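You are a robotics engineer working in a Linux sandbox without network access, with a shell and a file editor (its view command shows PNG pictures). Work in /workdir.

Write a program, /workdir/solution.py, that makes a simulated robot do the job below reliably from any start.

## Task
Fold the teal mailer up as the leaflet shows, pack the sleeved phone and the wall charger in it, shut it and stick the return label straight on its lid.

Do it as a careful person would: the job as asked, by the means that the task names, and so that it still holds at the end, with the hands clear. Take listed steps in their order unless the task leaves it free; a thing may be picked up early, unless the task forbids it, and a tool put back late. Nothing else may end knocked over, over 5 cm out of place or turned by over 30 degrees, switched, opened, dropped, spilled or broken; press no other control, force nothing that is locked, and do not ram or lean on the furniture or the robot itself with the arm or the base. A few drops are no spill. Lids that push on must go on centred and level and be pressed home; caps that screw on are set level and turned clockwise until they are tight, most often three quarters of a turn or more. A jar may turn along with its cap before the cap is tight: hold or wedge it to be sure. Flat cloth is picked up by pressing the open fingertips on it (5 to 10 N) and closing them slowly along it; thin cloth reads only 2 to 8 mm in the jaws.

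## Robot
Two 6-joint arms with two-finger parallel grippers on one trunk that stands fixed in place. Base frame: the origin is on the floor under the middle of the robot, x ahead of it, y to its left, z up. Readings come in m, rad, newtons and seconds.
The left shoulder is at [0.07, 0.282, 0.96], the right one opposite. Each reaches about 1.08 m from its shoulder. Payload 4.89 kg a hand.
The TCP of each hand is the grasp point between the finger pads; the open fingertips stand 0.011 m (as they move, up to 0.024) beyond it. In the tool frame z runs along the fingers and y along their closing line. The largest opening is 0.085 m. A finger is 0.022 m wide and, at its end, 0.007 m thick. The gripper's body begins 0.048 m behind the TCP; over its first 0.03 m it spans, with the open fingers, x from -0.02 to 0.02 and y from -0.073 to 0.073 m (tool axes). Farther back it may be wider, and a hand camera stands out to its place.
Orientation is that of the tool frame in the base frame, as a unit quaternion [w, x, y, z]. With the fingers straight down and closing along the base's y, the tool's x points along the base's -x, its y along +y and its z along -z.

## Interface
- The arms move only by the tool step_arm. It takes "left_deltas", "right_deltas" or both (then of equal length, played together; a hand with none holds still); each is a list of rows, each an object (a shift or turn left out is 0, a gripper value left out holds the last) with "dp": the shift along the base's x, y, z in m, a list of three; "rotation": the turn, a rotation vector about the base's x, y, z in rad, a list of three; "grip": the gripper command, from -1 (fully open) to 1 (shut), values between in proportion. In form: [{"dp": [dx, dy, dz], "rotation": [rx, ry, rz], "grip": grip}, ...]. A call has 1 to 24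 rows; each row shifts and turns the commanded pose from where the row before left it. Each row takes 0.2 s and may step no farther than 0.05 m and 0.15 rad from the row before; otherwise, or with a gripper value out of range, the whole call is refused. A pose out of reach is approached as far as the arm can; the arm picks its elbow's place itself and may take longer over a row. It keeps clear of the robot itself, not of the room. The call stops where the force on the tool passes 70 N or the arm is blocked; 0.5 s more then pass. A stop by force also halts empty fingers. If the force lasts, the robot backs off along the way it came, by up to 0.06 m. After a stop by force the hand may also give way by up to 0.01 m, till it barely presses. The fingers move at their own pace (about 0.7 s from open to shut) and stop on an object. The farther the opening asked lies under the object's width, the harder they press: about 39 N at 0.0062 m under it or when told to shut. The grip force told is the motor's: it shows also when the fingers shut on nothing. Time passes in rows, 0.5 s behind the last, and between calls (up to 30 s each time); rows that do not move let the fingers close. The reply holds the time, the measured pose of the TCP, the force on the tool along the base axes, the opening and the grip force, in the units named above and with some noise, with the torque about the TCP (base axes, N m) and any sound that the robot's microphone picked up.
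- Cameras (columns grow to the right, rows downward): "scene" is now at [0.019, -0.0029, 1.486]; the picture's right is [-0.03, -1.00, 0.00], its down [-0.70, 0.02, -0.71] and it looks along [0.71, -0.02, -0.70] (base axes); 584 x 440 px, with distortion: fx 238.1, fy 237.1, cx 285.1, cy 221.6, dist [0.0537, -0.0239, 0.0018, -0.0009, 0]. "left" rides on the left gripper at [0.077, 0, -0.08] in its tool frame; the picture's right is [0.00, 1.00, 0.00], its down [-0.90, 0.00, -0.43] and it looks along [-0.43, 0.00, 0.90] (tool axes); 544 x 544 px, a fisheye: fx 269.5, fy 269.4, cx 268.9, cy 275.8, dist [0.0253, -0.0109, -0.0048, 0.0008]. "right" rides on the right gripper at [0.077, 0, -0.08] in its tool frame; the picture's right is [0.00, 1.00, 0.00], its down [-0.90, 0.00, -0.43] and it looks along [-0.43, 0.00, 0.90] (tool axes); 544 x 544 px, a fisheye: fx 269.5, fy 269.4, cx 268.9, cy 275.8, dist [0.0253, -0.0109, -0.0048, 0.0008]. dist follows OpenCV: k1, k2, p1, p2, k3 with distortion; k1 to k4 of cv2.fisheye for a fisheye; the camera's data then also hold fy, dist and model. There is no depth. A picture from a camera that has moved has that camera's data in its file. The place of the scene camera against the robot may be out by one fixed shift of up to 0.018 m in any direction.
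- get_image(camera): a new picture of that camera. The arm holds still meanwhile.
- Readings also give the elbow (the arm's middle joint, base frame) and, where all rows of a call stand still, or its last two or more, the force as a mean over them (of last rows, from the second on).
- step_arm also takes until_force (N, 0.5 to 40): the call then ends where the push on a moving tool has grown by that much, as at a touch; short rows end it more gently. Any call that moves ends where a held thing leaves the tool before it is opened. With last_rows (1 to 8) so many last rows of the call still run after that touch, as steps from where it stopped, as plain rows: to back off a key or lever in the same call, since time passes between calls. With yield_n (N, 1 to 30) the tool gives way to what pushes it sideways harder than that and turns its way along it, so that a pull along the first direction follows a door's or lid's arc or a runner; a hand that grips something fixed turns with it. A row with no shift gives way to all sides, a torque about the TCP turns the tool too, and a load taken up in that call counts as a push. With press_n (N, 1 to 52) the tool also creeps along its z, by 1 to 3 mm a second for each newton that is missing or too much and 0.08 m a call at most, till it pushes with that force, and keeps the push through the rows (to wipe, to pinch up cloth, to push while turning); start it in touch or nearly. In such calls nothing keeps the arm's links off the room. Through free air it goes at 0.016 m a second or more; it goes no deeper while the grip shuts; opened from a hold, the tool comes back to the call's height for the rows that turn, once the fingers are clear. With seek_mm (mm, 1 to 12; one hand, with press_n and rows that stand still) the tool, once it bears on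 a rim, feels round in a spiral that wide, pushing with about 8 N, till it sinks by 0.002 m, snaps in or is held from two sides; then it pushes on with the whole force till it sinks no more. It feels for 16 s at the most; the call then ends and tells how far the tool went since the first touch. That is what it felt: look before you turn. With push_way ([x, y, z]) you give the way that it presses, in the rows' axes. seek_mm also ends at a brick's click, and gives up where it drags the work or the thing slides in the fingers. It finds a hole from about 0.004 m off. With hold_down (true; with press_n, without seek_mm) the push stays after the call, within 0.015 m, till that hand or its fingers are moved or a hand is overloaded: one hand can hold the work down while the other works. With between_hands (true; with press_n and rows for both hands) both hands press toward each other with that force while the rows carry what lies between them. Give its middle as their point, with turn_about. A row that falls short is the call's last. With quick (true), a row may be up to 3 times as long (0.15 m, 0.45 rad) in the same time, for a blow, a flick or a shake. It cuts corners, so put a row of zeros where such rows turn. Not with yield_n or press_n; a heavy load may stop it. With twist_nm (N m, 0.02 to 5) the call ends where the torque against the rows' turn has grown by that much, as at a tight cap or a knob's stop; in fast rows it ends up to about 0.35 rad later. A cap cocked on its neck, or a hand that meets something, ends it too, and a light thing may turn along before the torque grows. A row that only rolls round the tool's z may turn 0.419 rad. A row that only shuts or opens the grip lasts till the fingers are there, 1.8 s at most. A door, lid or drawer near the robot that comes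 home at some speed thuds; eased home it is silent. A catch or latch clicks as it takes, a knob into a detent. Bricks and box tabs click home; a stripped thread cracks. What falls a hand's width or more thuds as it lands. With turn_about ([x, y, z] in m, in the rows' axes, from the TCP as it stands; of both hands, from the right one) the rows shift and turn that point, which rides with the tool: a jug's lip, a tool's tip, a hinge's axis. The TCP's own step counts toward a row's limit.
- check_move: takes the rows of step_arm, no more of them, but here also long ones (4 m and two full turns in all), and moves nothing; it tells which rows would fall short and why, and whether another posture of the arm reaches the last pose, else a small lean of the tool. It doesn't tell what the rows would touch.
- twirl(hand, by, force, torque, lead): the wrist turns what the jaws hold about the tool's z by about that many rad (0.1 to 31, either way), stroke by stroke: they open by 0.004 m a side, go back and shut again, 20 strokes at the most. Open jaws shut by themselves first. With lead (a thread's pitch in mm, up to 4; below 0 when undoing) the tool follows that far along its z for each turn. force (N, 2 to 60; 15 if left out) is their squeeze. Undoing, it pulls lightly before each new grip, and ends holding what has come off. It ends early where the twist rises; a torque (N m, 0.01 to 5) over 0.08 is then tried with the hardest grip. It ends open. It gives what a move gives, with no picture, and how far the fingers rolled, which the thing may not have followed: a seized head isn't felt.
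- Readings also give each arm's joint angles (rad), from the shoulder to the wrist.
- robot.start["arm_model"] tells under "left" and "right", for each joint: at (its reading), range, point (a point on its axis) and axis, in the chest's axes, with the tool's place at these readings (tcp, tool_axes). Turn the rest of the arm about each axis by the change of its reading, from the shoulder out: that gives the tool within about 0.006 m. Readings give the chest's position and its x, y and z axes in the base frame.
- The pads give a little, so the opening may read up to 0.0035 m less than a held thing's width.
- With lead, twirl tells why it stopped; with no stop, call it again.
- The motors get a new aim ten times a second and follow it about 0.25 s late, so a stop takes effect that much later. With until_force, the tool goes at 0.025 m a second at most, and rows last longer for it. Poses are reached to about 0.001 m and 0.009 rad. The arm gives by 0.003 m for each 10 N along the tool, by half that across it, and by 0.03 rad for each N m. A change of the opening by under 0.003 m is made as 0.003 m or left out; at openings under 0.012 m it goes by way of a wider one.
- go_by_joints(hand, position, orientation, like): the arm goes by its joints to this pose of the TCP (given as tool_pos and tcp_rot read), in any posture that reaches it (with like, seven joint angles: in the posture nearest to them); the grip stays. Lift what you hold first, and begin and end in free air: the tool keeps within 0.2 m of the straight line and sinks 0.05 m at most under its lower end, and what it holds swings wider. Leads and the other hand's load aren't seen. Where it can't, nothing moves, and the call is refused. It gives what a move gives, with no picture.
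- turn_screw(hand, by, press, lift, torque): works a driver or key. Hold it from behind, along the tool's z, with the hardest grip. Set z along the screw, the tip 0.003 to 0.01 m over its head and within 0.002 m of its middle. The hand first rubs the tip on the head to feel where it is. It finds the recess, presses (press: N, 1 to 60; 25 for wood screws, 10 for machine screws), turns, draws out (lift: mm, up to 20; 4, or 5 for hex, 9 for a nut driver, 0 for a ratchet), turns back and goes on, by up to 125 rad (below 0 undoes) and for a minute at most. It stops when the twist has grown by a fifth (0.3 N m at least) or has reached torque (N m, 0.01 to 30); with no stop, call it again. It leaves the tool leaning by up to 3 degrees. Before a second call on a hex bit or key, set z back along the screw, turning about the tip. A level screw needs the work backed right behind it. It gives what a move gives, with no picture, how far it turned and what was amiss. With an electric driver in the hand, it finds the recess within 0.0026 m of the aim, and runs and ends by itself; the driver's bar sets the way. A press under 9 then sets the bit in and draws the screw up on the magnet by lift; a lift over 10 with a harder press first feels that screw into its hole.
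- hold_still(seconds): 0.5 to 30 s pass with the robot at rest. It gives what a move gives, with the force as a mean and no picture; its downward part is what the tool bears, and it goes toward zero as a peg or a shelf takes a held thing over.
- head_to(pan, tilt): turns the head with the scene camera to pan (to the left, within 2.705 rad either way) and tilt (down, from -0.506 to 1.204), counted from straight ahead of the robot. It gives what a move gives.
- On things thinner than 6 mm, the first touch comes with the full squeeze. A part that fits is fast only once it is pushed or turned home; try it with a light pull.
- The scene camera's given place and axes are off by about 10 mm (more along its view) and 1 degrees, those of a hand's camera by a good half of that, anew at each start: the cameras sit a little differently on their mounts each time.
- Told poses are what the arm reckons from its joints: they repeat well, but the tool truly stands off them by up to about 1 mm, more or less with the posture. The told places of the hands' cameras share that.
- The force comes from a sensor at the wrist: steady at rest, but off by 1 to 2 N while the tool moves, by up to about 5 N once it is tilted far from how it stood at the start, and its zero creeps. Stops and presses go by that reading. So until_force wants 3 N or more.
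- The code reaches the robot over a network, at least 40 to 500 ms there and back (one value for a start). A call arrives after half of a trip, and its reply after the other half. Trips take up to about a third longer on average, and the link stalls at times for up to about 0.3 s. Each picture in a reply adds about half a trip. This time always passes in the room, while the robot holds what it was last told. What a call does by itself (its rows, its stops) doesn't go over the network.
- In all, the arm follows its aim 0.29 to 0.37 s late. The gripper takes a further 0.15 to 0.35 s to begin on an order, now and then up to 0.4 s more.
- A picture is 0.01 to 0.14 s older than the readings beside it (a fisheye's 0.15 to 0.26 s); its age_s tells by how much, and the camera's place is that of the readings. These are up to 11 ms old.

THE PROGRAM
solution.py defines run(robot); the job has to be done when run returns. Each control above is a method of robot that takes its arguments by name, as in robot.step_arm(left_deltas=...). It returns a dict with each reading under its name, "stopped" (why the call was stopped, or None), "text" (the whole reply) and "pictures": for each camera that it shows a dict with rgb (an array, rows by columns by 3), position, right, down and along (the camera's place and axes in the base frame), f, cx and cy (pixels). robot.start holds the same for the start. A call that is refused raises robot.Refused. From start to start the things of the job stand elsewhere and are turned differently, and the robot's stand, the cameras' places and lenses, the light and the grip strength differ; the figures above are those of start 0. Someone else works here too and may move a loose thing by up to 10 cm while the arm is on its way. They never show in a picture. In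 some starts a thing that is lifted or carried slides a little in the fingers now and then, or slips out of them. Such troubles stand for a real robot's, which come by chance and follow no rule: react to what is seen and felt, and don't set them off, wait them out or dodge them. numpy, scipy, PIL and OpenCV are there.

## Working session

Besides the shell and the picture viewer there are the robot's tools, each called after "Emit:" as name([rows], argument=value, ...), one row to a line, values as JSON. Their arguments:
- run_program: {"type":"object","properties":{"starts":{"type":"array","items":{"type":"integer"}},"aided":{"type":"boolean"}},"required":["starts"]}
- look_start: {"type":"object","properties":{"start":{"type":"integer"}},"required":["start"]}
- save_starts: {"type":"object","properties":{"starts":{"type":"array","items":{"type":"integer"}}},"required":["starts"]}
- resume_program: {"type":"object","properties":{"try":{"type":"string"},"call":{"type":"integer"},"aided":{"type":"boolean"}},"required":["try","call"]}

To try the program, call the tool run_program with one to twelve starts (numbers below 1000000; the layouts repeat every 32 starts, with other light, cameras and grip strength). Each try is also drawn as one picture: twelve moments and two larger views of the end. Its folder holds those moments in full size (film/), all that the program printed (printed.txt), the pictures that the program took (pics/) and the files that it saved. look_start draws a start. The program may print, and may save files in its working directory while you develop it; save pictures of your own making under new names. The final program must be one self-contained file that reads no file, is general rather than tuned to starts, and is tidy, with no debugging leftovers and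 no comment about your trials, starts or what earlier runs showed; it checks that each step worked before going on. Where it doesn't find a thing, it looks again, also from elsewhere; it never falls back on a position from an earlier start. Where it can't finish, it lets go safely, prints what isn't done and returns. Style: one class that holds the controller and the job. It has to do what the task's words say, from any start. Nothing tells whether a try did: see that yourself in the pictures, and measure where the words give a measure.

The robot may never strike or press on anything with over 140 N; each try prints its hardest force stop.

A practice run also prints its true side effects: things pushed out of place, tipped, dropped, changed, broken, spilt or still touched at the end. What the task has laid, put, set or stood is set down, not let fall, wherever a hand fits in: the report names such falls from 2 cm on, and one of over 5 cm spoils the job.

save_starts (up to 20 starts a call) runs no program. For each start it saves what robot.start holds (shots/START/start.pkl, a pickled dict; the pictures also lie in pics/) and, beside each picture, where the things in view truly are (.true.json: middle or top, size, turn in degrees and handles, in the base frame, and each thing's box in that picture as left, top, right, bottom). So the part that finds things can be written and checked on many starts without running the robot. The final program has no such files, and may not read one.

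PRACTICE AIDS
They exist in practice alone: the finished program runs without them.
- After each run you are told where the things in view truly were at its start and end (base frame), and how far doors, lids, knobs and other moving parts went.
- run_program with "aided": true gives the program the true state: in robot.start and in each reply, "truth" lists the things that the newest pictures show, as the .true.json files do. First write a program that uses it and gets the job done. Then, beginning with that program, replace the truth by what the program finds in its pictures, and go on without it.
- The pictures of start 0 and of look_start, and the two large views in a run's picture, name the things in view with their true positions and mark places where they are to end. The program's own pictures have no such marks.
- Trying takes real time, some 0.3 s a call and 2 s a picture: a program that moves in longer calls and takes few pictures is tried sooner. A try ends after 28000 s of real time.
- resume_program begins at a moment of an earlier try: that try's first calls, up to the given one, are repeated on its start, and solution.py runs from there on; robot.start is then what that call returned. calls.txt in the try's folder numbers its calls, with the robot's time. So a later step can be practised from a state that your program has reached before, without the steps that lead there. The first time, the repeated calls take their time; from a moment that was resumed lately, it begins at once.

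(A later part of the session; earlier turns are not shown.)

```bash
cd /workdir; wc -l src/*.py dev/*.py
```

```text
   93 src/a_head.py
   74 src/b_card.py
  132 src/c_motion.py
   14 src/c_views.py
   87 src/d_align.py
  342 src/e_fold.py
   64 src/f_pack.py
   49 src/g_label.py
   82 src/z_dev.py
   31 dev/base0.py
   87 dev/base1.py
    6 dev/build.py
   46 dev/cam.py
   22 dev/clear.py
   11 dev/flt.py
   18 dev/geo.py
   27 dev/kin.py
   29 dev/layouts.py
   30 dev/lf.py
  201 dev/lsim.py
   13 dev/lt.py
   11 dev/mont.py
   11 dev/q.py
    9 dev/t1.py
    6 dev/t2.py
    9 dev/t3.py
    3 dev/t4.py
   12 dev/t5.py
 1519 total
```

```bash
cd /workdir; cat src/a_head.py src/b_card.py src/c_motion.py src/c_views.py
```

```text
"""Folds the teal mailer, packs the phone and the charger, shuts the lid and labels it.

Lengths are in mm and angles in degrees.  The mailer's frame lies on the table under the
middle of its base: x to the right as seen from its front wall, y toward the lid, z up.
"""
import re
from collections import namedtuple

import cv2
import numpy as np
from scipy.optimize import least_squares
from scipy.spatial.transform import Rotation

HANDS = ('left', 'right')
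SIDE = {'left': -1, 'right': 1}
OTHER = {'left': 'right', 'right': 'left'}
X, Y, Z = np.eye(3)
TABLE = 740.0
CARD = 3.0
SHUT = 1.5          # opening at which the two fingers work as one without squeezing

# A waypoint of the fingertips; a field left at None stays as it was.
Way = namedtuple('Way', 'tip rot gap speed wait', defaults=(None, None, None, None, 0.0))


class Failed(Exception):
    """A step did not work and cannot be made good."""


def cos(a):
    return np.cos(np.radians(a))


def sin(a):
    return np.sin(np.radians(a))


def wrap(a):
    return (a + 180.0) % 360.0 - 180.0


def unit(v):
    v = np.asarray(v, float)
    return v / np.linalg.norm(v)


def turn(axis, angle):
    return Rotation.from_rotvec(unit(axis) * np.radians(angle)).as_matrix()


def angle_between(a, b):
    return np.degrees(Rotation.from_matrix(a @ b.T).magnitude())


def tool(along, camera):
    """Tool axes with the fingers pointing `along` and the camera on the side `camera`."""
    z = unit(along)
    x = unit(np.asarray(camera, float) - z * np.dot(camera, z))
    return np.column_stack([x, np.cross(z, x), z])


def span(a, b, step):
    """Values from just after a to b, at most `step` apart."""
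    return np.linspace(a, b, int(np.ceil(abs(b - a) / step - 1e-9)) + 1)[1:]


def overhang(gap):
    """How far the fingertips stand beyond the TCP at this opening."""
    return np.sqrt(57.5 ** 2 - (gap / 2 - 5.5) ** 2) - 33.0


def viewing(target, along, camera, distance):
    """The waypoint from which a hand's camera looks along the fingers at a target."""
    rot = tool(along, camera)
    return Way(np.asarray(target, float) + rot @ [-77.0, 0.0, 104.0 - distance], rot, SHUT)


def posture(hand, tcp, rot):
    """Heading of the arm, the three wrist angles and the stretch (1 = straight) for a pose."""
    side = -SIDE[hand]
    wrist = tcp - 242.0 * rot[:, 2] - [60.0, 420.0 * side, 960.0]
    heading = np.arctan2(wrist[1], wrist[0]) + side * np.arcsin(min(1.0, 134.0 / np.hypot(*wrist[:2])))
    local = turn(Z, -np.degrees(heading)) @ rot @ turn(Y, 180)
    pitch, swing, roll = Rotation.from_matrix(local).as_euler('YXZ', degrees=True)
    ahead = wrist @ [np.cos(heading), np.sin(heading), 0.0] - 100.0 * cos(pitch)
    stretch = np.hypot(ahead, wrist[2] + 100.0 * sin(pitch)) / 817.0
    return np.array([np.degrees(heading), pitch, swing, roll]), stretch


def orientation(angles):
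    """The tool axes that go with the angles of `posture`."""
    local = Rotation.from_euler('YXZ', angles[1:], degrees=True).as_matrix()
    return turn(Z, angles[0]) @ local @ turn(Y, 180)


def rectangle(x0, x1, y0, y1):
    return np.array([(x0, y0), (x1, y0), (x1, y1), (x0, y1)], float)


def panels():
    """The panels of the flat blank, parents first: parent, a point and the axis of the crease, outline."""
    out = {'base': (None, None, None, rectangle(-88, 88, -52.5, 52.5)),
           'front': ('base', (0, -52.5), -X, rectangle(-84.7, 84.7, -110, -52.5)),
           'back': ('base', (0, 52.5), X, rectangle(-84.7, 84.7, 52.5, 111)),
           'lid': ('back', (0, 111), X, rectangle(-77, 77, 111, 212)),
           'flap': ('lid', (0, 212), X, np.array([(-71, 212), (71, 212), (71, 248), (67, 258), (57, 263),
                                                  (-57, 263), (-67, 258), (-71, 248)], float))}
    ear = np.array([(84.7, 55.5), (128, 55.5), (131.5, 59), (131.5, 93), (110, 107), (84.7, 108)])
    wing = np.array([(77, 113), (92, 116), (108, 127), (119, 141), (125, 155), (125, 187), (77, 204)])
    inner = np.array([(153, -49), (209, -46), (209, 46), (153, 49)])
    for hand, s in SIDE.items():
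        for name, parent, outline in (('front ear', 'front', ear * [1, -1]), ('back ear', 'back', ear),
                                      ('outer', 'base', rectangle(88, 146.5, -52.5, 52.5)),
                                      ('top', hand + ' outer', rectangle(146.5, 153, -52.5, 52.5)),
                                      ('inner', hand + ' top', inner), ('wing', 'lid', wing)):
            out[f'{hand} {name}'] = (parent, (s * outline[0, 0], 0), -s * Y, outline * [s, 1.0])
    return out


PANELS = panels()

# A thing on the table: the middle of its top, the heading of its length, and length, width and height.
Thing = namedtuple('Thing', 'top yaw size')


def flat(yaw):
    return turn(Z, yaw)[:2, :2]


def footprint(thing):
    """Points all round the outline of a thing."""
    corners = rectangle(-0.5, 0.5, -0.5, 0.5) * thing.size[:2] @ flat(thing.yaw).T + thing.top[:2]
    return np.vstack([np.linspace(a, b, 6, endpoint=False) for a, b in zip(corners, np.roll(corners, 1, 0))])


def distance_to(outline, points):
    """How far each point lies outside a convex outline; below 0 inside."""
    a, edge = outline, np.roll(outline, -1, 0) - outline
    off = points[:, None] - a
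    along = np.clip((off * edge).sum(-1) / (edge * edge).sum(-1), 0, 1)
    distance = np.linalg.norm(off - along[..., None] * edge, axis=-1).min(1)
    side = edge[:, 0] * off[..., 1] - edge[:, 1] * off[..., 0]
    return np.where((side > 0).all(1) | (side < 0).all(1), -distance, distance)


def clearance(pose, points):
    """The room between the flat blank at (x, y, yaw) and the nearest of these points."""
    points = (points - pose[:2]) @ flat(pose[2])
    return min(distance_to(panel[3], points).min() for panel in PANELS.values())


def distance_to_thing(thing, points):
    """How far the nearest of these points lies from a thing that stands on the table."""
    beside = np.abs((points[:, :2] - thing.top[:2]) @ flat(thing.yaw)) - thing.size[:2] / 2
    out = np.column_stack([beside, points[:, 2] - thing.top[2]])
    return (np.linalg.norm(np.maximum(out, 0), axis=1) + np.minimum(out.max(1), 0)).min()


def hand_points(way):
    """Points on the outside of a hand and its camera."""
    half = way.gap / 2
    outline = [(0, half + 7, 11), (17, half + 14, 12), (34, half + 23, 13), (51, half + 31, 14),
               (70, 48 + half / 2, 14), (88, 61 + half / 4, 14), (40, half, 20), (65, half / 2 + 10, 20)]
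    points = [(a * x, b * y, -up) for up, y, x in outline for a in (-1, 0, 1) for b in (-1, 1)]
    points += [(40 * cos(a), 40 * sin(a), -up) for a in range(0, 360, 45) for up in (88, 120, 160)]
    points += [(x, y, -up) for x in (65, 95) for y in (-19, 19) for up in (88, 125)]
    return way.tip + np.array(points) @ way.rot.T


class MailerJob:
    """The controller and the job."""

    def __init__(self, robot):
        self.robot = robot
        self.now = robot.start
        self.aim = {hand: self.measured(hand) for hand in HANDS}
        self.origin, self.axes = np.zeros(3), np.eye(3)
        self.carrying = None

    # ------------------------------------------------------------------ readings

    def measured(self, hand):
        w, x, y, z = self.now[hand + '_tcp_rot']
        rot = Rotation.from_quat([x, y, z, w]).as_matrix()
        gap = float(np.clip(self.gap(hand), 0.0, 85.0))
        return Way(1000.0 * np.asarray(self.now[hand + '_tool_pos']) + overhang(gap) * rot[:, 2], rot, gap)

    def gap(self, hand):
        return 1000.0 * self.now[hand + '_opening']

    def force(self, hand):
        return np.asarray(self.now[hand + '_contact_force'], float)

    # ------------------------------------------------------------------ the mailer's frame

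    def world(self, point):
        return self.origin + self.axes @ np.asarray(point, float)

    def local(self, point):
        return (np.asarray(point, float) - self.origin) @ self.axes

    def at(self, point, rot=None, gap=None, speed=None):
        """A waypoint given in the mailer's frame."""
        return Way(self.world(point), None if rot is None else self.axes @ rot, gap, speed)

    # ------------------------------------------------------------------ motion

    def sample(self, hand, path, speed):
        """The aim after each row along a path of waypoints."""
        last, out = self.aim[hand], []
        for way in path:
            goal = Way(*(old if new is None else new for old, new in zip(last[:3], way[:3])))
            ends = [w.tip - overhang(w.gap) * w.rot[:, 2] for w in (last, goal)]
            swing = Rotation.from_matrix(goal.rot @ last.rot.T).as_rotvec()
            a, b = posture(hand, ends[0], last.rot)[0], posture(hand, ends[1], goal.rot)[0]
            by_joints = np.abs(b - a).max() > 40.0
            rows = int(np.ceil(np.linalg.norm(goal.tip - last.tip) / (0.2 * (way.speed or speed)) - 1e-6))
            rows = max(rows, int(np.ceil(np.linalg.norm(swing) / 0.145)), int(goal.gap != last.gap))
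            while rows:
                part = [last]
                for t in np.arange(1, rows + 1) / rows:
                    rot = orientation(a + t * (b - a)) if by_joints else \
                        Rotation.from_rotvec(t * swing).as_matrix() @ last.rot
                    gap = goal.gap if min(goal.gap, last.gap) < 15.0 else last.gap + t * (goal.gap - last.gap)
                    part.append(Way(last.tip + t * (goal.tip - last.tip), rot, gap))
                steps = [self.row(p, q) for p, q in zip(part, part[1:])]
                if all(np.linalg.norm(s['dp']) < 0.0495 and np.linalg.norm(s['rotation']) < 0.149 for s in steps):
                    out += part[1:]
                    break
                rows += 1
            out += [goal] * int(round(way.wait / 0.2))
            last = goal
        return out

    @staticmethod
    def row(old, new):
        shift = new.tip - overhang(new.gap) * new.rot[:, 2] - old.tip + overhang(old.gap) * old.rot[:, 2]
        row = dict(dp=(shift / 1000.0).tolist(),
                   rotation=Rotation.from_matrix(new.rot @ old.rot.T).as_rotvec().tolist())
        if new.gap != old.gap:
            row['grip'] = float(np.clip(1.0 - new.gap / 42.5, -1.0, 1.0))
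        return row

    def move(self, paths, speed=240.0, touch=None):
        """Takes the hands along their paths together; tells why it stopped early, if it did."""
        aims = {hand: self.sample(hand, paths.get(hand, ()), speed) for hand in HANDS}
        while any(aims.values()):
            count = min(24, max(map(len, aims.values())))
            call = dict(until_force=touch) if touch else {}
            for hand, rows in aims.items():
                if rows:
                    part = [self.aim[hand]] + (rows + rows[-1:] * count)[:count]
                    call[hand + '_deltas'] = [self.row(p, q) for p, q in zip(part, part[1:])]
                    self.aim[hand] = part[-1]
            self.now = self.robot.step_arm(**call)
            stopped, wanted = self.now['stopped'], dict(self.aim)
            if not stopped and 'out of reach' not in self.now['text']:
                aims = {hand: rows[count:] for hand, rows in aims.items()}
                continue
            for hand in HANDS:
                if stopped or aims[hand]:
                    self.take_measured(hand)
            if self.carrying or 'left the tool' not in str(stopped):
                return stopped or 'out of reach'
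            # Card that gives way under the fingers is told as a lost load: go on from that row.
            row = re.search(r'row (\d+)', self.now['text'])
            for hand, rows in aims.items():
                rows = rows[int(row[1]) - 1 if row else count:] or [wanted[hand]]
                aims[hand] = self.sample(hand, rows[:1], 100.0) + rows[1:]
        for hand in paths:
            if np.linalg.norm(self.force(hand)) < 3.0 and np.linalg.norm(self.lag(hand)) > 3.5:
                self.say('resync %s %s' % (hand, self.lag(hand)))
                self.take_measured(hand)
        return None

    def lag(self, hand):
        """How far the TCP stands short of its aim."""
        tip, rot, gap = self.aim[hand][:3]
        return tip - overhang(gap) * rot[:, 2] - 1000.0 * np.asarray(self.now[hand + '_tool_pos'])

    def take_measured(self, hand):
        """After a stop the robot aims at where it stands; the opening asked is sent anew."""
        tip, rot, gap = self.measured(hand)[:3]
        keep = self.aim[hand].gap
        keep = keep if abs(keep - gap) < 8.0 else gap
        self.aim[hand] = Way(tip + (overhang(keep) - overhang(gap)) * rot[:, 2], rot, keep)

    def go(self, hand, path, speed=240.0, touch=None):
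        return self.move({hand: path}, speed, touch)

    def grip(self, hand, gap):
        """Opens or shuts the fingers with the hand at rest, and waits for them."""
        tip, rot, old = self.aim[hand][:3]
        self.now = self.robot.step_arm(**{hand + '_deltas': [dict(grip=float(np.clip(1.0 - gap / 42.5, -1.0, 1.0)))]})
        self.aim[hand] = Way(tip + (overhang(gap) - overhang(old)) * rot[:, 2], rot, gap)
        return self.gap(hand)

    def rest(self, seconds):
        self.now = self.robot.hold_still(seconds=seconds)

    # ------------------------------------------------------------------ looking

    def blank_view(self, hand, number):
        """One of three views of the flat blank that differ enough to tell how the camera is mounted."""
        s, middle = SIDE[hand], self.world([0, 50, 0])
        target = [min(middle[0], 830.0), max(middle[1], -190.0) if hand == 'left' else middle[1], TABLE]
        along, camera, distance = (([0.45, s * 0.55, -1], -X, 430), ([0.3, s * 0.65, -1], [-0.2, -s, 0], 400),
                                   ([0.85, s * 0.4, -1], [-0.2, s, 0], 390))[number]
        return viewing(target, along, camera, distance)

    def things_view(self, number=0):
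        target = [min(self.table_front + 220, 880.0), self.table_right + 570, TABLE]
        return viewing(target, ([0.4, -0.15, -1], [0.7, -0.5, -1])[number], ([-1, 0, 0], [-0.3, 1, 0])[number], 390)
```

```bash
cd /workdir; cat src/d_align.py src/e_fold.py
```

```text
    # ------------------------------------------------------------------ laying the blank ready

    def pose(self):
        return np.array([*self.origin[:2], np.degrees(np.arctan2(self.axes[1, 0], self.axes[0, 0]))])

    def obstacles(self):
        return np.vstack([footprint(thing) for thing in self.things.values()])

    def work_pose(self):
        """Square to the table, the front wall over its edge, as near the middle as the things allow."""
        points = self.obstacles()
        for y in np.arange(-120.0, self.table_right + 165, -5):
            if clearance(np.array([self.table_front + 16, y, -90]), points) > 35:
                break
        return np.array([self.table_front + 16, y, -90])

    def drag_route(self, goal):
        """Poses from here to the goal, swerving to the right as far as the things require."""
        start, points, best = self.pose(), self.obstacles(), None
        change = np.array([*(goal - start)[:2], wrap(goal[2] - start[2])])
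        t = np.linspace(0, 1, 25)[:, None]
        pivot = np.array([0.0, 50.0])
        ends = [pose[:2] + flat(pose[2]) @ pivot for pose in (start, goal)]
        for swerve in range(0, 160, 15):
            yaws = start[2] + change[2] * np.clip((t[:, 0] - 0.12 * (swerve > 0)) / (1 - 0.2 * (swerve > 0)), 0, 1)
            pivots = ends[0] + t * (ends[1] - ends[0]) - [0, swerve] * np.minimum(1, np.minimum(5 * t, 5 - 5 * t))
            route = np.array([[*(p - flat(yaw) @ pivot), yaw] for p, yaw in zip(pivots, yaws)])
            room = [clearance(pose, points) for pose in route]
            score = min(0.0, *(np.array(room) - np.minimum(20, room[0] + 60 * t[:, 0] - 1)))
            if pivots[:, 1].min() < self.table_right + 90 and best:
                break
            if best is None or score > best[0] + 0.5:
                best = score, route
        return best[1]

    def drag_spots(self, route):
        """Two spots of the blank that stay over the table and in reach, one for each hand."""
        grid = np.array([(x, y) for x in range(-140, 141, 20) for y in range(-90, 200, 20)], float)
        for corner in rectangle(-14, 14, -14, 14):
            grid = grid[np.min([distance_to(panel[3], grid + corner) for panel in PANELS.values()], axis=0) < 0.1]
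        tracks = np.array([grid @ flat(pose[2]).T + pose[:2] for pose in route])
        usable = ((tracks[..., 0] > self.table_front + 22) & (tracks[..., 1] > self.table_right + 22)).all(0)
        reach = {hand: np.linalg.norm(tracks - [60, -420 * s], axis=-1).max(0) for hand, s in SIDE.items()}
        apart = (tracks[:, :, None, 1] - tracks[:, None, :, 1]).min(0)
        score = np.minimum(apart, 190) - np.maximum(reach['left'] - 900, 0)[:, None] - np.maximum(reach['right'] - 900, 0)
        score = score - 0.1 * np.linalg.norm((grid[:, None] + grid) / 2 - [0, 40], axis=-1)
        score[~usable], score[:, ~usable] = -1e3, -1e3
        left, right = np.unravel_index(score.argmax(), score.shape)
        return {'left': grid[left], 'right': grid[right]}, score.max()

    def drag(self, route):
        """Both hands press on the blank and slide it along as much of the route as one hold allows."""
        for count in range(len(route), 3, -2):
            spots, score = self.drag_spots(route[:count])
            if score > 120:
                break
        route = route[:count]
        down, slide, up = {}, {}, {}
        for hand, s in SIDE.items():
            rot = tool([0.25, s * 0.36, -1], [-1, 0, 0])
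            track = [np.array([*(flat(pose[2]) @ spots[hand] + pose[:2]), TABLE + CARD]) for pose in route]
            rise = 11 * abs(rot[2, 0]) + 7.3 * abs(rot[2, 1])
            down[hand] = [Way(track[0] + 100 * Z, rot, SHUT), Way(track[0] + (rise + 8) * Z),
                          Way(track[0] + (rise - 7) * Z, speed=50)]
            every = max(1, int(12 * len(route) / max(1, np.abs(np.diff(route, axis=0)).sum(0) @ [1, 1, 2])))
            slide[hand] = [Way(point + (rise - 7) * Z, speed=1e4) for point in track[:0:-every][::-1]]
            beyond = track[-1] + 3.0 * unit(track[-1] - track[-2] + 1e-6 * X)       # the arm gives by this much
            slide[hand].append(Way(beyond + (rise - 7) * Z))
            up[hand] = [Way(beyond + (rise + 8) * Z, speed=60), Way(beyond + 110 * Z)]
        self.move({hand: path[:1] for hand, path in down.items()})
        self.move({hand: path[1:] for hand, path in down.items()})
        self.say('pressed %s %s' % (spots, route[-1]))
        self.move(slide)
        self.say('slid')
        self.move(up)

    def lay_ready(self):
        goal = self.work_pose()
        for _ in range(8):
            error = self.pose() - goal
            print('goal', goal, 'pose', self.pose())
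            if abs(error[0]) < 4 and abs(error[1]) < 12 and abs(wrap(error[2])) < 2:
                return
            self.drag(self.drag_route(goal))
            self.find_blank()
        raise Failed('the blank could not be laid at the edge of the table')

    # ------------------------------------------------------------------ folding

    def touching(self, point, normal, rot, **rest):
        """The waypoint at which the shut fingertips touch a face at `point`, from the side `normal`."""
        normal = np.asarray(normal, float)
        stand_off = 11.0 * abs(rot[:, 0] @ normal) + 7.3 * abs(rot[:, 1] @ normal)
        return self.at(np.asarray(point, float) + stand_off * normal, rot, **rest)

    def behind(self, hinge, outward, angle, reach, rot, **rest):
        """The fingertips on the outer face of a panel that is folded up by `angle` about a level crease."""
        outward = np.asarray(outward, float)
        normal = sin(angle) * outward - cos(angle) * Z
        point = np.asarray(hinge, float) + reach * (cos(angle) * outward + sin(angle) * Z) + CARD / 2 * normal
        return self.touching(point, normal, rot, **rest)

    def press_path(self, spot, along, camera, sink=12.0):
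        """The path on which a hand comes down to hold the card against the table."""
        rot = tool(along, camera)
        tip = self.touching([*spot, CARD], Z, rot).tip
        rot = self.axes @ rot
        return [Way(tip + 90 * Z - 40 * rot[:, 2], rot, SHUT), Way(tip + 10 * Z), Way(tip - sink * Z, speed=50)]

    def hold_base(self, hand):
        s = SIDE[hand]
        return self.press_path([s * 20, 5], [-s * 0.3, 0.26, -1], [s, -1, 0], 14)

    def lift_off(self, hand):
        tip, rot = self.aim[hand][:2]
        return [Way(tip + 18 * Z, speed=80), Way(tip + 100 * Z - 40 * rot[:, 2])]

    def aside(self, hand):
        """Where a hand waits, looking at the mailer."""
        s = SIDE[hand]
        return self.at(*viewing([0, 25, 75], [-s * 0.77, 0.27, -0.58], [s, -0.7, 0], 310)[:3])

    def change_hands(self, holder):
        """This hand takes over holding the base down, and the other goes aside."""
        other = OTHER[holder]
        self.move({other: self.lift_off(other) + [self.aside(other)], holder: [self.aside(holder)]})
        self.find_box()
        self.go(holder, self.hold_base(holder))

    def step_back(self, hand, folded=None):
        """The hand that has folded something goes aside, and the mailer is looked at."""
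        self.go(hand, [self.aside(hand)])
        self.find_box(folded)

    def fold_walls(self):
        self.fold_back_wall()
        self.step_back('right')
        self.fold_front_wall()
        self.step_back('left')
        self.fold_ears('left')
        self.change_hands('left')
        self.fold_ears('right')
        self.step_back('right')
        self.raise_side_wall('right')
        self.step_back('right')
        self.stand_walls_up()
        self.step_back('right')
        self.lock_side_wall('right')
        self.change_hands('right')
        self.raise_side_wall('left')
        self.step_back('left')
        self.lock_side_wall('left')
        self.step_back('left')

    def fold_rest(self):
        self.fold_wing('left')
        self.change_hands('left')
        self.fold_flap()
        self.step_back('right')
        self.fold_wing('right')
        self.go('right', [self.aside('right')])
        self.draw_in('left')
        self.find_box()

    def edge(self, x):
        """Where the table's front edge runs under the mailer, at this x."""
        return (self.table_front - self.origin[0] - x * self.axes[0, 0]) / self.axes[0, 1]

    def fold_back_wall(self):
        """The left hand tips the blank over the table's edge, so that the right one gets under the lid."""
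        steep, low = (tool([0, cos(pitch), -sin(pitch)], -Y) for pitch in (55, 32))
        edge = self.edge(0)

        def tipping(angle):
            return self.touching([-20, edge - 75 * cos(angle), CARD - 75 * sin(angle)], Z, steep)

        def under_lid(angle, x=104.0, roll=-90.0, reach=112.0):
            t = min(angle, 90) / 90
            rot = tool([-cos(20 + 12 * t), 0.25 * (1 - t), -sin(20 + 12 * t)], [0, sin(roll * t), cos(roll * t)])
            return self.behind([x, 52.5, 1.5], Y, angle, reach, rot)

        self.move({'left': [tipping(-40)._replace(gap=SHUT), tipping(-8)],
                   'right': [self.at([190, 150, 130], None, SHUT)._replace(rot=under_lid(16).rot), under_lid(16, 165)]})
        self.go('left', [tipping(19)], 50)
        self.say('tipped')
        self.go('right', [under_lid(16)], 150)
        self.say('under')
        hold = self.touching([25, edge + 19, CARD], Z, low)
        self.go('left', [tipping(-12)._replace(speed=60), Way(hold.tip + 30 * Z, hold.rot), Way(hold.tip - 16 * Z, speed=50)])
        self.say('held')
        self.go('right', [under_lid(a) for a in [*span(16, 136, 12), *span(136, 55, 27)]], 130)
        self.say('raised')

        def on_wall(angle, x=-20.0, reach=48.0):
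            rot = tool([-cos(62), 0, -sin(62)], [-0.5, 0.85, 0.2])
            return self.behind([x, 52.5, 1.5], Y, angle, reach - max(angle - 135, 0) / 6, rot)

        onto = [under_lid(a, 92, 70, 175 - 0.65 * a) for a in span(30, 124, 19)]
        onto += [on_wall(124, 75, 94), on_wall(126, 20, 80), on_wall(126)]
        self.move({'left': [Way(hold.tip + 25 * Z, speed=80), self.at([-90, -40, 70])]
                   + self.press_path([-182, 20], [0.33, 0.1, -1], -Y, 16),
                   'right': [under_lid(45, 165), under_lid(45, 165, 70, 143)]})
        self.say('held')
        self.go('right', onto, 130)
        self.say('on wall')
        self.go('right', [on_wall(a) for a in span(126, 166, 10)] + [self.at([-20, 16, 5]), Way(wait=2.0)], 50)
        self.say('over')
        self.go('right', [on_wall(a) for a in span(166, 126, 20)] + onto[:0:-1] + [under_lid(68, 170, 70, 130)], 150)
        self.say('back wall')

    def fold_front_wall(self):
        def under_wall(angle):
            pitch = np.interp(angle, [0, 60, 130, 170], [48, 41, 41, 56])
            x, reach = np.interp(angle, [60, 130], [-35, -20]), 46 - max(angle - 135, 0) / 6
            return self.behind([x, -52.5, 1.5], -Y, angle, reach, tool([0.15 * min(angle, 60) / 60, cos(pitch), -sin(pitch)], -Y))

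        steep = tool([0, cos(55), -sin(55)], -Y)
        press = self.press_path([22, 24], [-0.45, 0.17, -1], [0.2, -1, 0], 15)
        self.go('right', [self.at([190, 60, 130]), self.at([150, -30, 90])._replace(rot=press[0].rot), self.at([22, -20, 40])]
                + press[1:])
        self.go('left', self.lift_off('left') + [self.at([-35, -126, 50], steep, SHUT), self.at([-35, -126, -26])])
        self.say('held')
        self.go('left', [self.at([-35, -97, -26])] + [under_wall(a) for a in span(0, 166, 12)]
                + [self.at([-20, -13, 6]), Way(wait=2.0)], 70)
        self.say('over')
        self.go('left', [under_wall(a) for a in span(166, 80, 25)] + [self.at([-60, -110, 70])], 150)
        self.say('front wall')

    def fold_ears(self, hand, ends=(1, -1)):
        """One finger sweeps the back ear and then the front ear round, past square."""
        s = SIDE[hand]
        finger = tool([-s * cos(35), 0, -sin(35)], -Y)
        path = [self.at([s * 200, -60, 110], finger, SHUT)]
        for end in ends:
            def behind_ear(angle, height=18.0):
                reach, behind = 34.0, 1.5 + 11 * abs(cos(angle)) + 4 * abs(sin(angle))
                return self.at([s * (84.7 + reach * cos(angle) + behind * sin(angle)),
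                                end * (53.5 - reach * sin(angle) + behind * cos(angle)), height])
            path += [self.at([s * 160, end * 112, 40]), self.at([s * 104, end * 112, 18])]
            path += [behind_ear(a)._replace(speed=70) for a in span(-42, 164, 21)] + [Way(wait=2.0)]
            self.go(hand, path)
            self.say('over')
            path = [behind_ear(a)._replace(speed=120) for a in span(164, 80, 30)] + [self.at([s * 150, end * 20, 50])]
        self.go(hand, path)
        self.say('ears')

    def raise_side_wall(self, hand):
        """A finger gets under the overhanging end of a side wall, raises it and bends it over the ears."""
        s = SIDE[hand]

        def finger(pitch, swing):
            return tool([-s * cos(pitch) * cos(swing), cos(pitch) * sin(swing), -sin(pitch)], [-s * 0.3, -1, 0.6 * cos(pitch)])

        y = min(self.edge(s * 195) - 20, -32)

        def under_wall(angle):
            rot = finger(np.interp(angle, [0, 90], [30, 42]), np.interp(angle, [0, 90], [35, 20]))
            return self.behind([s * 88, np.interp(angle, [12, 40], [y, -8]), 1.5], s * X, angle, 102, rot)

        def over_ears(angle):
            rot = finger(np.interp(angle, [90, 225], [42, 68]), 20)
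            return self.behind([s * 86, -8, 60], s * X, angle, 42, rot)

        start = under_wall(0)
        self.go(hand, [self.at([s * 235, y - 12, 70], None, SHUT)._replace(rot=start.rot), self.at([s * 235, y - 12, -24])])
        self.say('ready')
        self.go(hand, [self.at([s * 192, y, -24])] + [under_wall(a) for a in span(0, 90, 10)], 90)
        self.say('up')
        self.go(hand, [over_ears(a) for a in span(90, 204, 15)] + [Way(wait=2.5)], 70)
        self.say('over')
        self.go(hand, [over_ears(a) for a in span(204, 150, 27)] + [self.at([s * 110, -8, 135]), self.at([s * 190, -20, 130])], 150)
        self.say('raised')

    def stand_walls_up(self):
        """The right hand sets the front and back wall upright: leaning, their ears stand too high."""
        side, front = tool([-cos(32), 0, -sin(32)], -Y), tool([-0.5, 0.42, -0.75], -Y)
        self.go('right', [self.at([200, 110, 130], side, SHUT), self.behind([175, 52.5, 1.5], Y, 62, 125, side)]
                + [self.behind([106, 52.5, 1.5], Y, a, 125, side) for a in (62, 76, 92)], 150)
        self.say('back up')
        self.go('right', [self.behind([106, 52.5, 1.5], Y, 80, 125, side), self.at([200, 85, 130]), self.at([190, -110, 110]),
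                          self.behind([30, -52.5, 1.5], -Y, 55, 50, front)]
                + [self.behind([30, -52.5, 1.5], -Y, a, 50, front, speed=60) for a in (75, 93)])
        self.say('front up')
        self.go('right', [self.at([40, -100, 60]), self.at([190, -90, 120])])
        self.say('upright')

    def lock_side_wall(self, hand):
        """One finger holds the outer wall up from outside; the other turns the inner wall down to it."""
        s = SIDE[hand]

        def jaws(outside, inside):
            across = np.subtract(outside, inside)
            gap = np.linalg.norm(across)
            along = np.array([s * across[1], 0, -across[0]]) / gap
            x, z = np.add(outside, inside) / 2
            return self.at([s * x, -3, z], tool(along * cos(15) + Y * sin(15), -Y), gap)

        def rolling(angle):
            # Pushed near its foot, and slightly upward, the inner wall rides over the floor to the slots.
            reach = np.interp(angle, [190, 240, 270], [37, 51, 40])
            inside = np.array([82 + reach * cos(angle) - 1.5 * sin(angle), 61 + reach * sin(angle) + 1.5 * cos(angle)])
            return jaws([90.0, min(43, inside[1])], inside)

        def nearing(x, z):
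            return jaws([x + 35, z - 52], [x, z])

        self.go(hand, [nearing(175, 100), nearing(145, 87), nearing(85, 90)._replace(speed=90), rolling(128)._replace(speed=70)])
        self.say('raised')
        self.go(hand, [rolling(a) for a in span(128, 240, 10)], 45)
        self.say('half')
        self.go(hand, [rolling(a) for a in span(240, 264, 6)] + [rolling(270)._replace(gap=8, wait=0.6)], 25)
        self.say('shut')
        self.go(hand, [self.at([s * 85, -3, 6])], 25)
        self.say('clicked')
        self.grip(hand, 18)
        self.go(hand, [self.at([s * 85, -15, 75], speed=100), Way(gap=SHUT, wait=0.6), self.at([s * 83, -3, 69]),
                       self.at([s * 83, -3, 50], speed=30), Way(wait=0.2)])
        self.say('pressed')
        self.go(hand, [self.at([s * 85, -10, 100])])
        self.say('locked')

    def on_lid(self, lid, x, length):
        """The point of the lid's middle plane this far from its hinge, with the lid `lid` above level."""
        return np.array([x, 53.5 - length * cos(lid), 60.0 + length * sin(lid)])

    def fold_flap(self):
        """The right hand takes the flap loosely by its end, and folds it while it bends the lid back."""
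        def fork(lid, flap, reach=27.0, gap=6.0):
            outward = np.array([0, -cos(lid - flap), sin(lid - flap)])
            return self.at(self.on_lid(lid, 38, 101) + reach * outward, tool(-outward, X), gap)

        lid = self.lid_angle()
        flap = max(0.0, lid - 90)
        start = fork(lid, flap, gap=70)
        self.go('right', [Way(start.tip + 70 * Z, start.rot, 70), start._replace(speed=120)])
        self.grip('right', 6)
        self.say('forked')
        self.go('right', [fork(lid + t * (158 - lid), flap + t * (118 - flap)) for t in span(0, 1, 0.1)] + [Way(wait=0.6)], 120)
        self.say('flap over')
        self.go('right', [fork(158 - t * 32, 118 - t * 58) for t in span(0, 1, 0.25)]
                + [fork(126, 60, gap=24)._replace(wait=0.4), fork(126, 60, 80, 24)], 120)
        self.say('flap')

    def fold_wing(self, hand):
        """One finger sweeps a wing round till it lies on the lid, and bends the lid back with it."""
        s, rest = SIDE[hand], self.lid_angle()

        def behind_wing(angle, lid):
            swing, reach = np.interp(angle, [0, 70, 170], [-13, 0, 80]), np.interp(angle, [0, 60, 180], [42, 40, 36])
            lean = np.interp(angle, [20, 130], [min(lid, 97), min(lid, 112)])
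            up, ahead = np.array([0, -cos(lean), sin(lean)]), np.array([0, -sin(lean), -cos(lean)])
            rot = tool(-s * cos(swing) * X - sin(swing) * ahead - 0.7 * up, -up)
            ahead = np.array([0, -sin(lid), -cos(lid)])
            point = self.on_lid(lid, s * 77, 54) + reach * (s * cos(angle) * X + sin(angle) * ahead)
            point = point + CARD / 2 * (s * sin(angle) * X - cos(angle) * ahead)
            return self.at(point + 11 * rot[:, 0] - 6.5 * (cos(swing) * ahead - s * sin(swing) * X), rot, SHUT)

        first = behind_wing(-28, rest)
        self.go(hand, [Way(first.tip + self.axes @ [s * 75, -50, 70], first.rot, SHUT), Way(first.tip + self.axes @ [s * 45, 5, 15]), first])
        self.say('behind')
        self.go(hand, [behind_wing(a, rest) for a in span(-28, 175, 15)]
                + [behind_wing(175, lid) for lid in span(rest, 168, 15)] + [Way(wait=0.6)], 70)
        self.say('wing over')
        self.go(hand, [behind_wing(175, 140)] + [behind_wing(a, 125) for a in span(175, 75, 25)]
                + [Way(behind_wing(75, 125).tip + self.axes @ [s * 50, -25, 30])], 130)
        self.say('wing')

    def draw_in(self, holder):
        """The holding hand slides the mailer wholly onto the table, and into the reach of the left hand."""
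        x, points = self.table_front + 68, self.obstacles()
        y = np.clip(420 - np.sqrt(880.0 ** 2 - (x - 60) ** 2), self.origin[1], self.origin[1] + 90)
        while y > self.origin[1] and distance_to(rectangle(x - 55, x + 110, y - 90, y + 90), points).min() < 50:
            y -= 5
        tip = self.measured(holder).tip - 7 * Z
        self.go(holder, [Way(tip), Way(tip + [x, y, TABLE] - self.origin)], 60)
        self.say('drawn in')
        self.go(holder, self.lift_off(holder) + [self.aside(holder)])

    def hold_rim(self):
        """The left hand presses on the outer edge of the left wall, clear of the lid."""
        rot = tool([0.3, 0, -1], -X)
        tip = np.array([-94.0, 5, 60.0])
        return [self.at(tip + [-25, 0, 60], rot, SHUT), self.at(tip + 10 * Z), self.at(tip - 13 * Z, speed=50)]

    def shut_lid(self):
        """The right hand draws the lid down; then one finger holds it while the other steers the flap in."""
        def on_back(lid, length):
            rot = tool([-np.interp(lid, [50, 110], [0.25, 0.6]), 0, -1], X)
            normal = np.array([0, sin(lid), cos(lid)])
            return self.touching(self.on_lid(lid, 0, length) + CARD / 2 * normal, normal, rot, gap=SHUT)

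        def jaws(rear, front):
            across = rear - front
            return self.at((rear + front) / 2, tool([0, across[2], -across[1]], X), np.linalg.norm(across))

        def lid_spot(lid):
            return self.on_lid(lid, 0, 76) + CARD / 2 * np.array([0, sin(lid), cos(lid)])

        def astride(lid, flap):
            way = lid - flap
            return jaws(lid_spot(lid), self.on_lid(lid, 0, 101) + 35 * np.array([0, -cos(way), sin(way)])
                        + CARD / 2 * np.array([0, sin(way), cos(way)]))

        def pressing(lid):
            return jaws(lid_spot(lid), lid_spot(lid) + [0, -54, -12])

        lid = self.lid_angle()
        start = on_back(lid, 94)
        self.move({'left': self.hold_rim(), 'right': [Way(start.tip + self.axes @ [110, -20, 80], start.rot, SHUT),
                                                      Way(start.tip + self.axes @ [45, 28, 35]), Way(start.tip + self.axes @ [0, 24, 0])]})
        self.say('behind')
        self.go('right', [on_back(a, np.interp(a, [60, 110], [78, 94])) for a in span(lid + 5, 22, 10)] + [Way(wait=1.5)], 90)
        self.say('lid down')
        self.go('right', [on_back(a, 78) for a in span(22, 75, 20)] + [self.at([0, 35, 185])], 150)
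        self.say('lid free')
        self.step_back('right')
        above = astride(50, 57)
        self.go('right', [Way(above.tip + 50 * Z + 25 * self.axes[:, 1], self.axes @ tool(-Z, X), above.gap),
                          Way(above.tip + 25 * Z + 20 * self.axes[:, 1]), astride(44, 66)._replace(speed=70)])
        self.say('astride')
        self.go('right', [astride(a, f) for a, f in ((42, 80), (40, 95), (37, 108), (33, 120))], 40)
        self.say('steered')
        self.go('right', [astride(a, f) for a, f in ((27, 120), (22, 118))], 40)
        self.say('entered')
        self.go('right', [jaws(lid_spot(21), lid_spot(21) + [0, -38, -18]), pressing(20)] + [pressing(a) for a in span(20, -6, 4)] + [Way(wait=2.0)], 40)
        self.say('shut')
        self.go('right', [Way(self.aim['right'].tip + 25 * Z, speed=50), Way(self.aim['right'].tip + 80 * Z)])
        self.say('let go')
```

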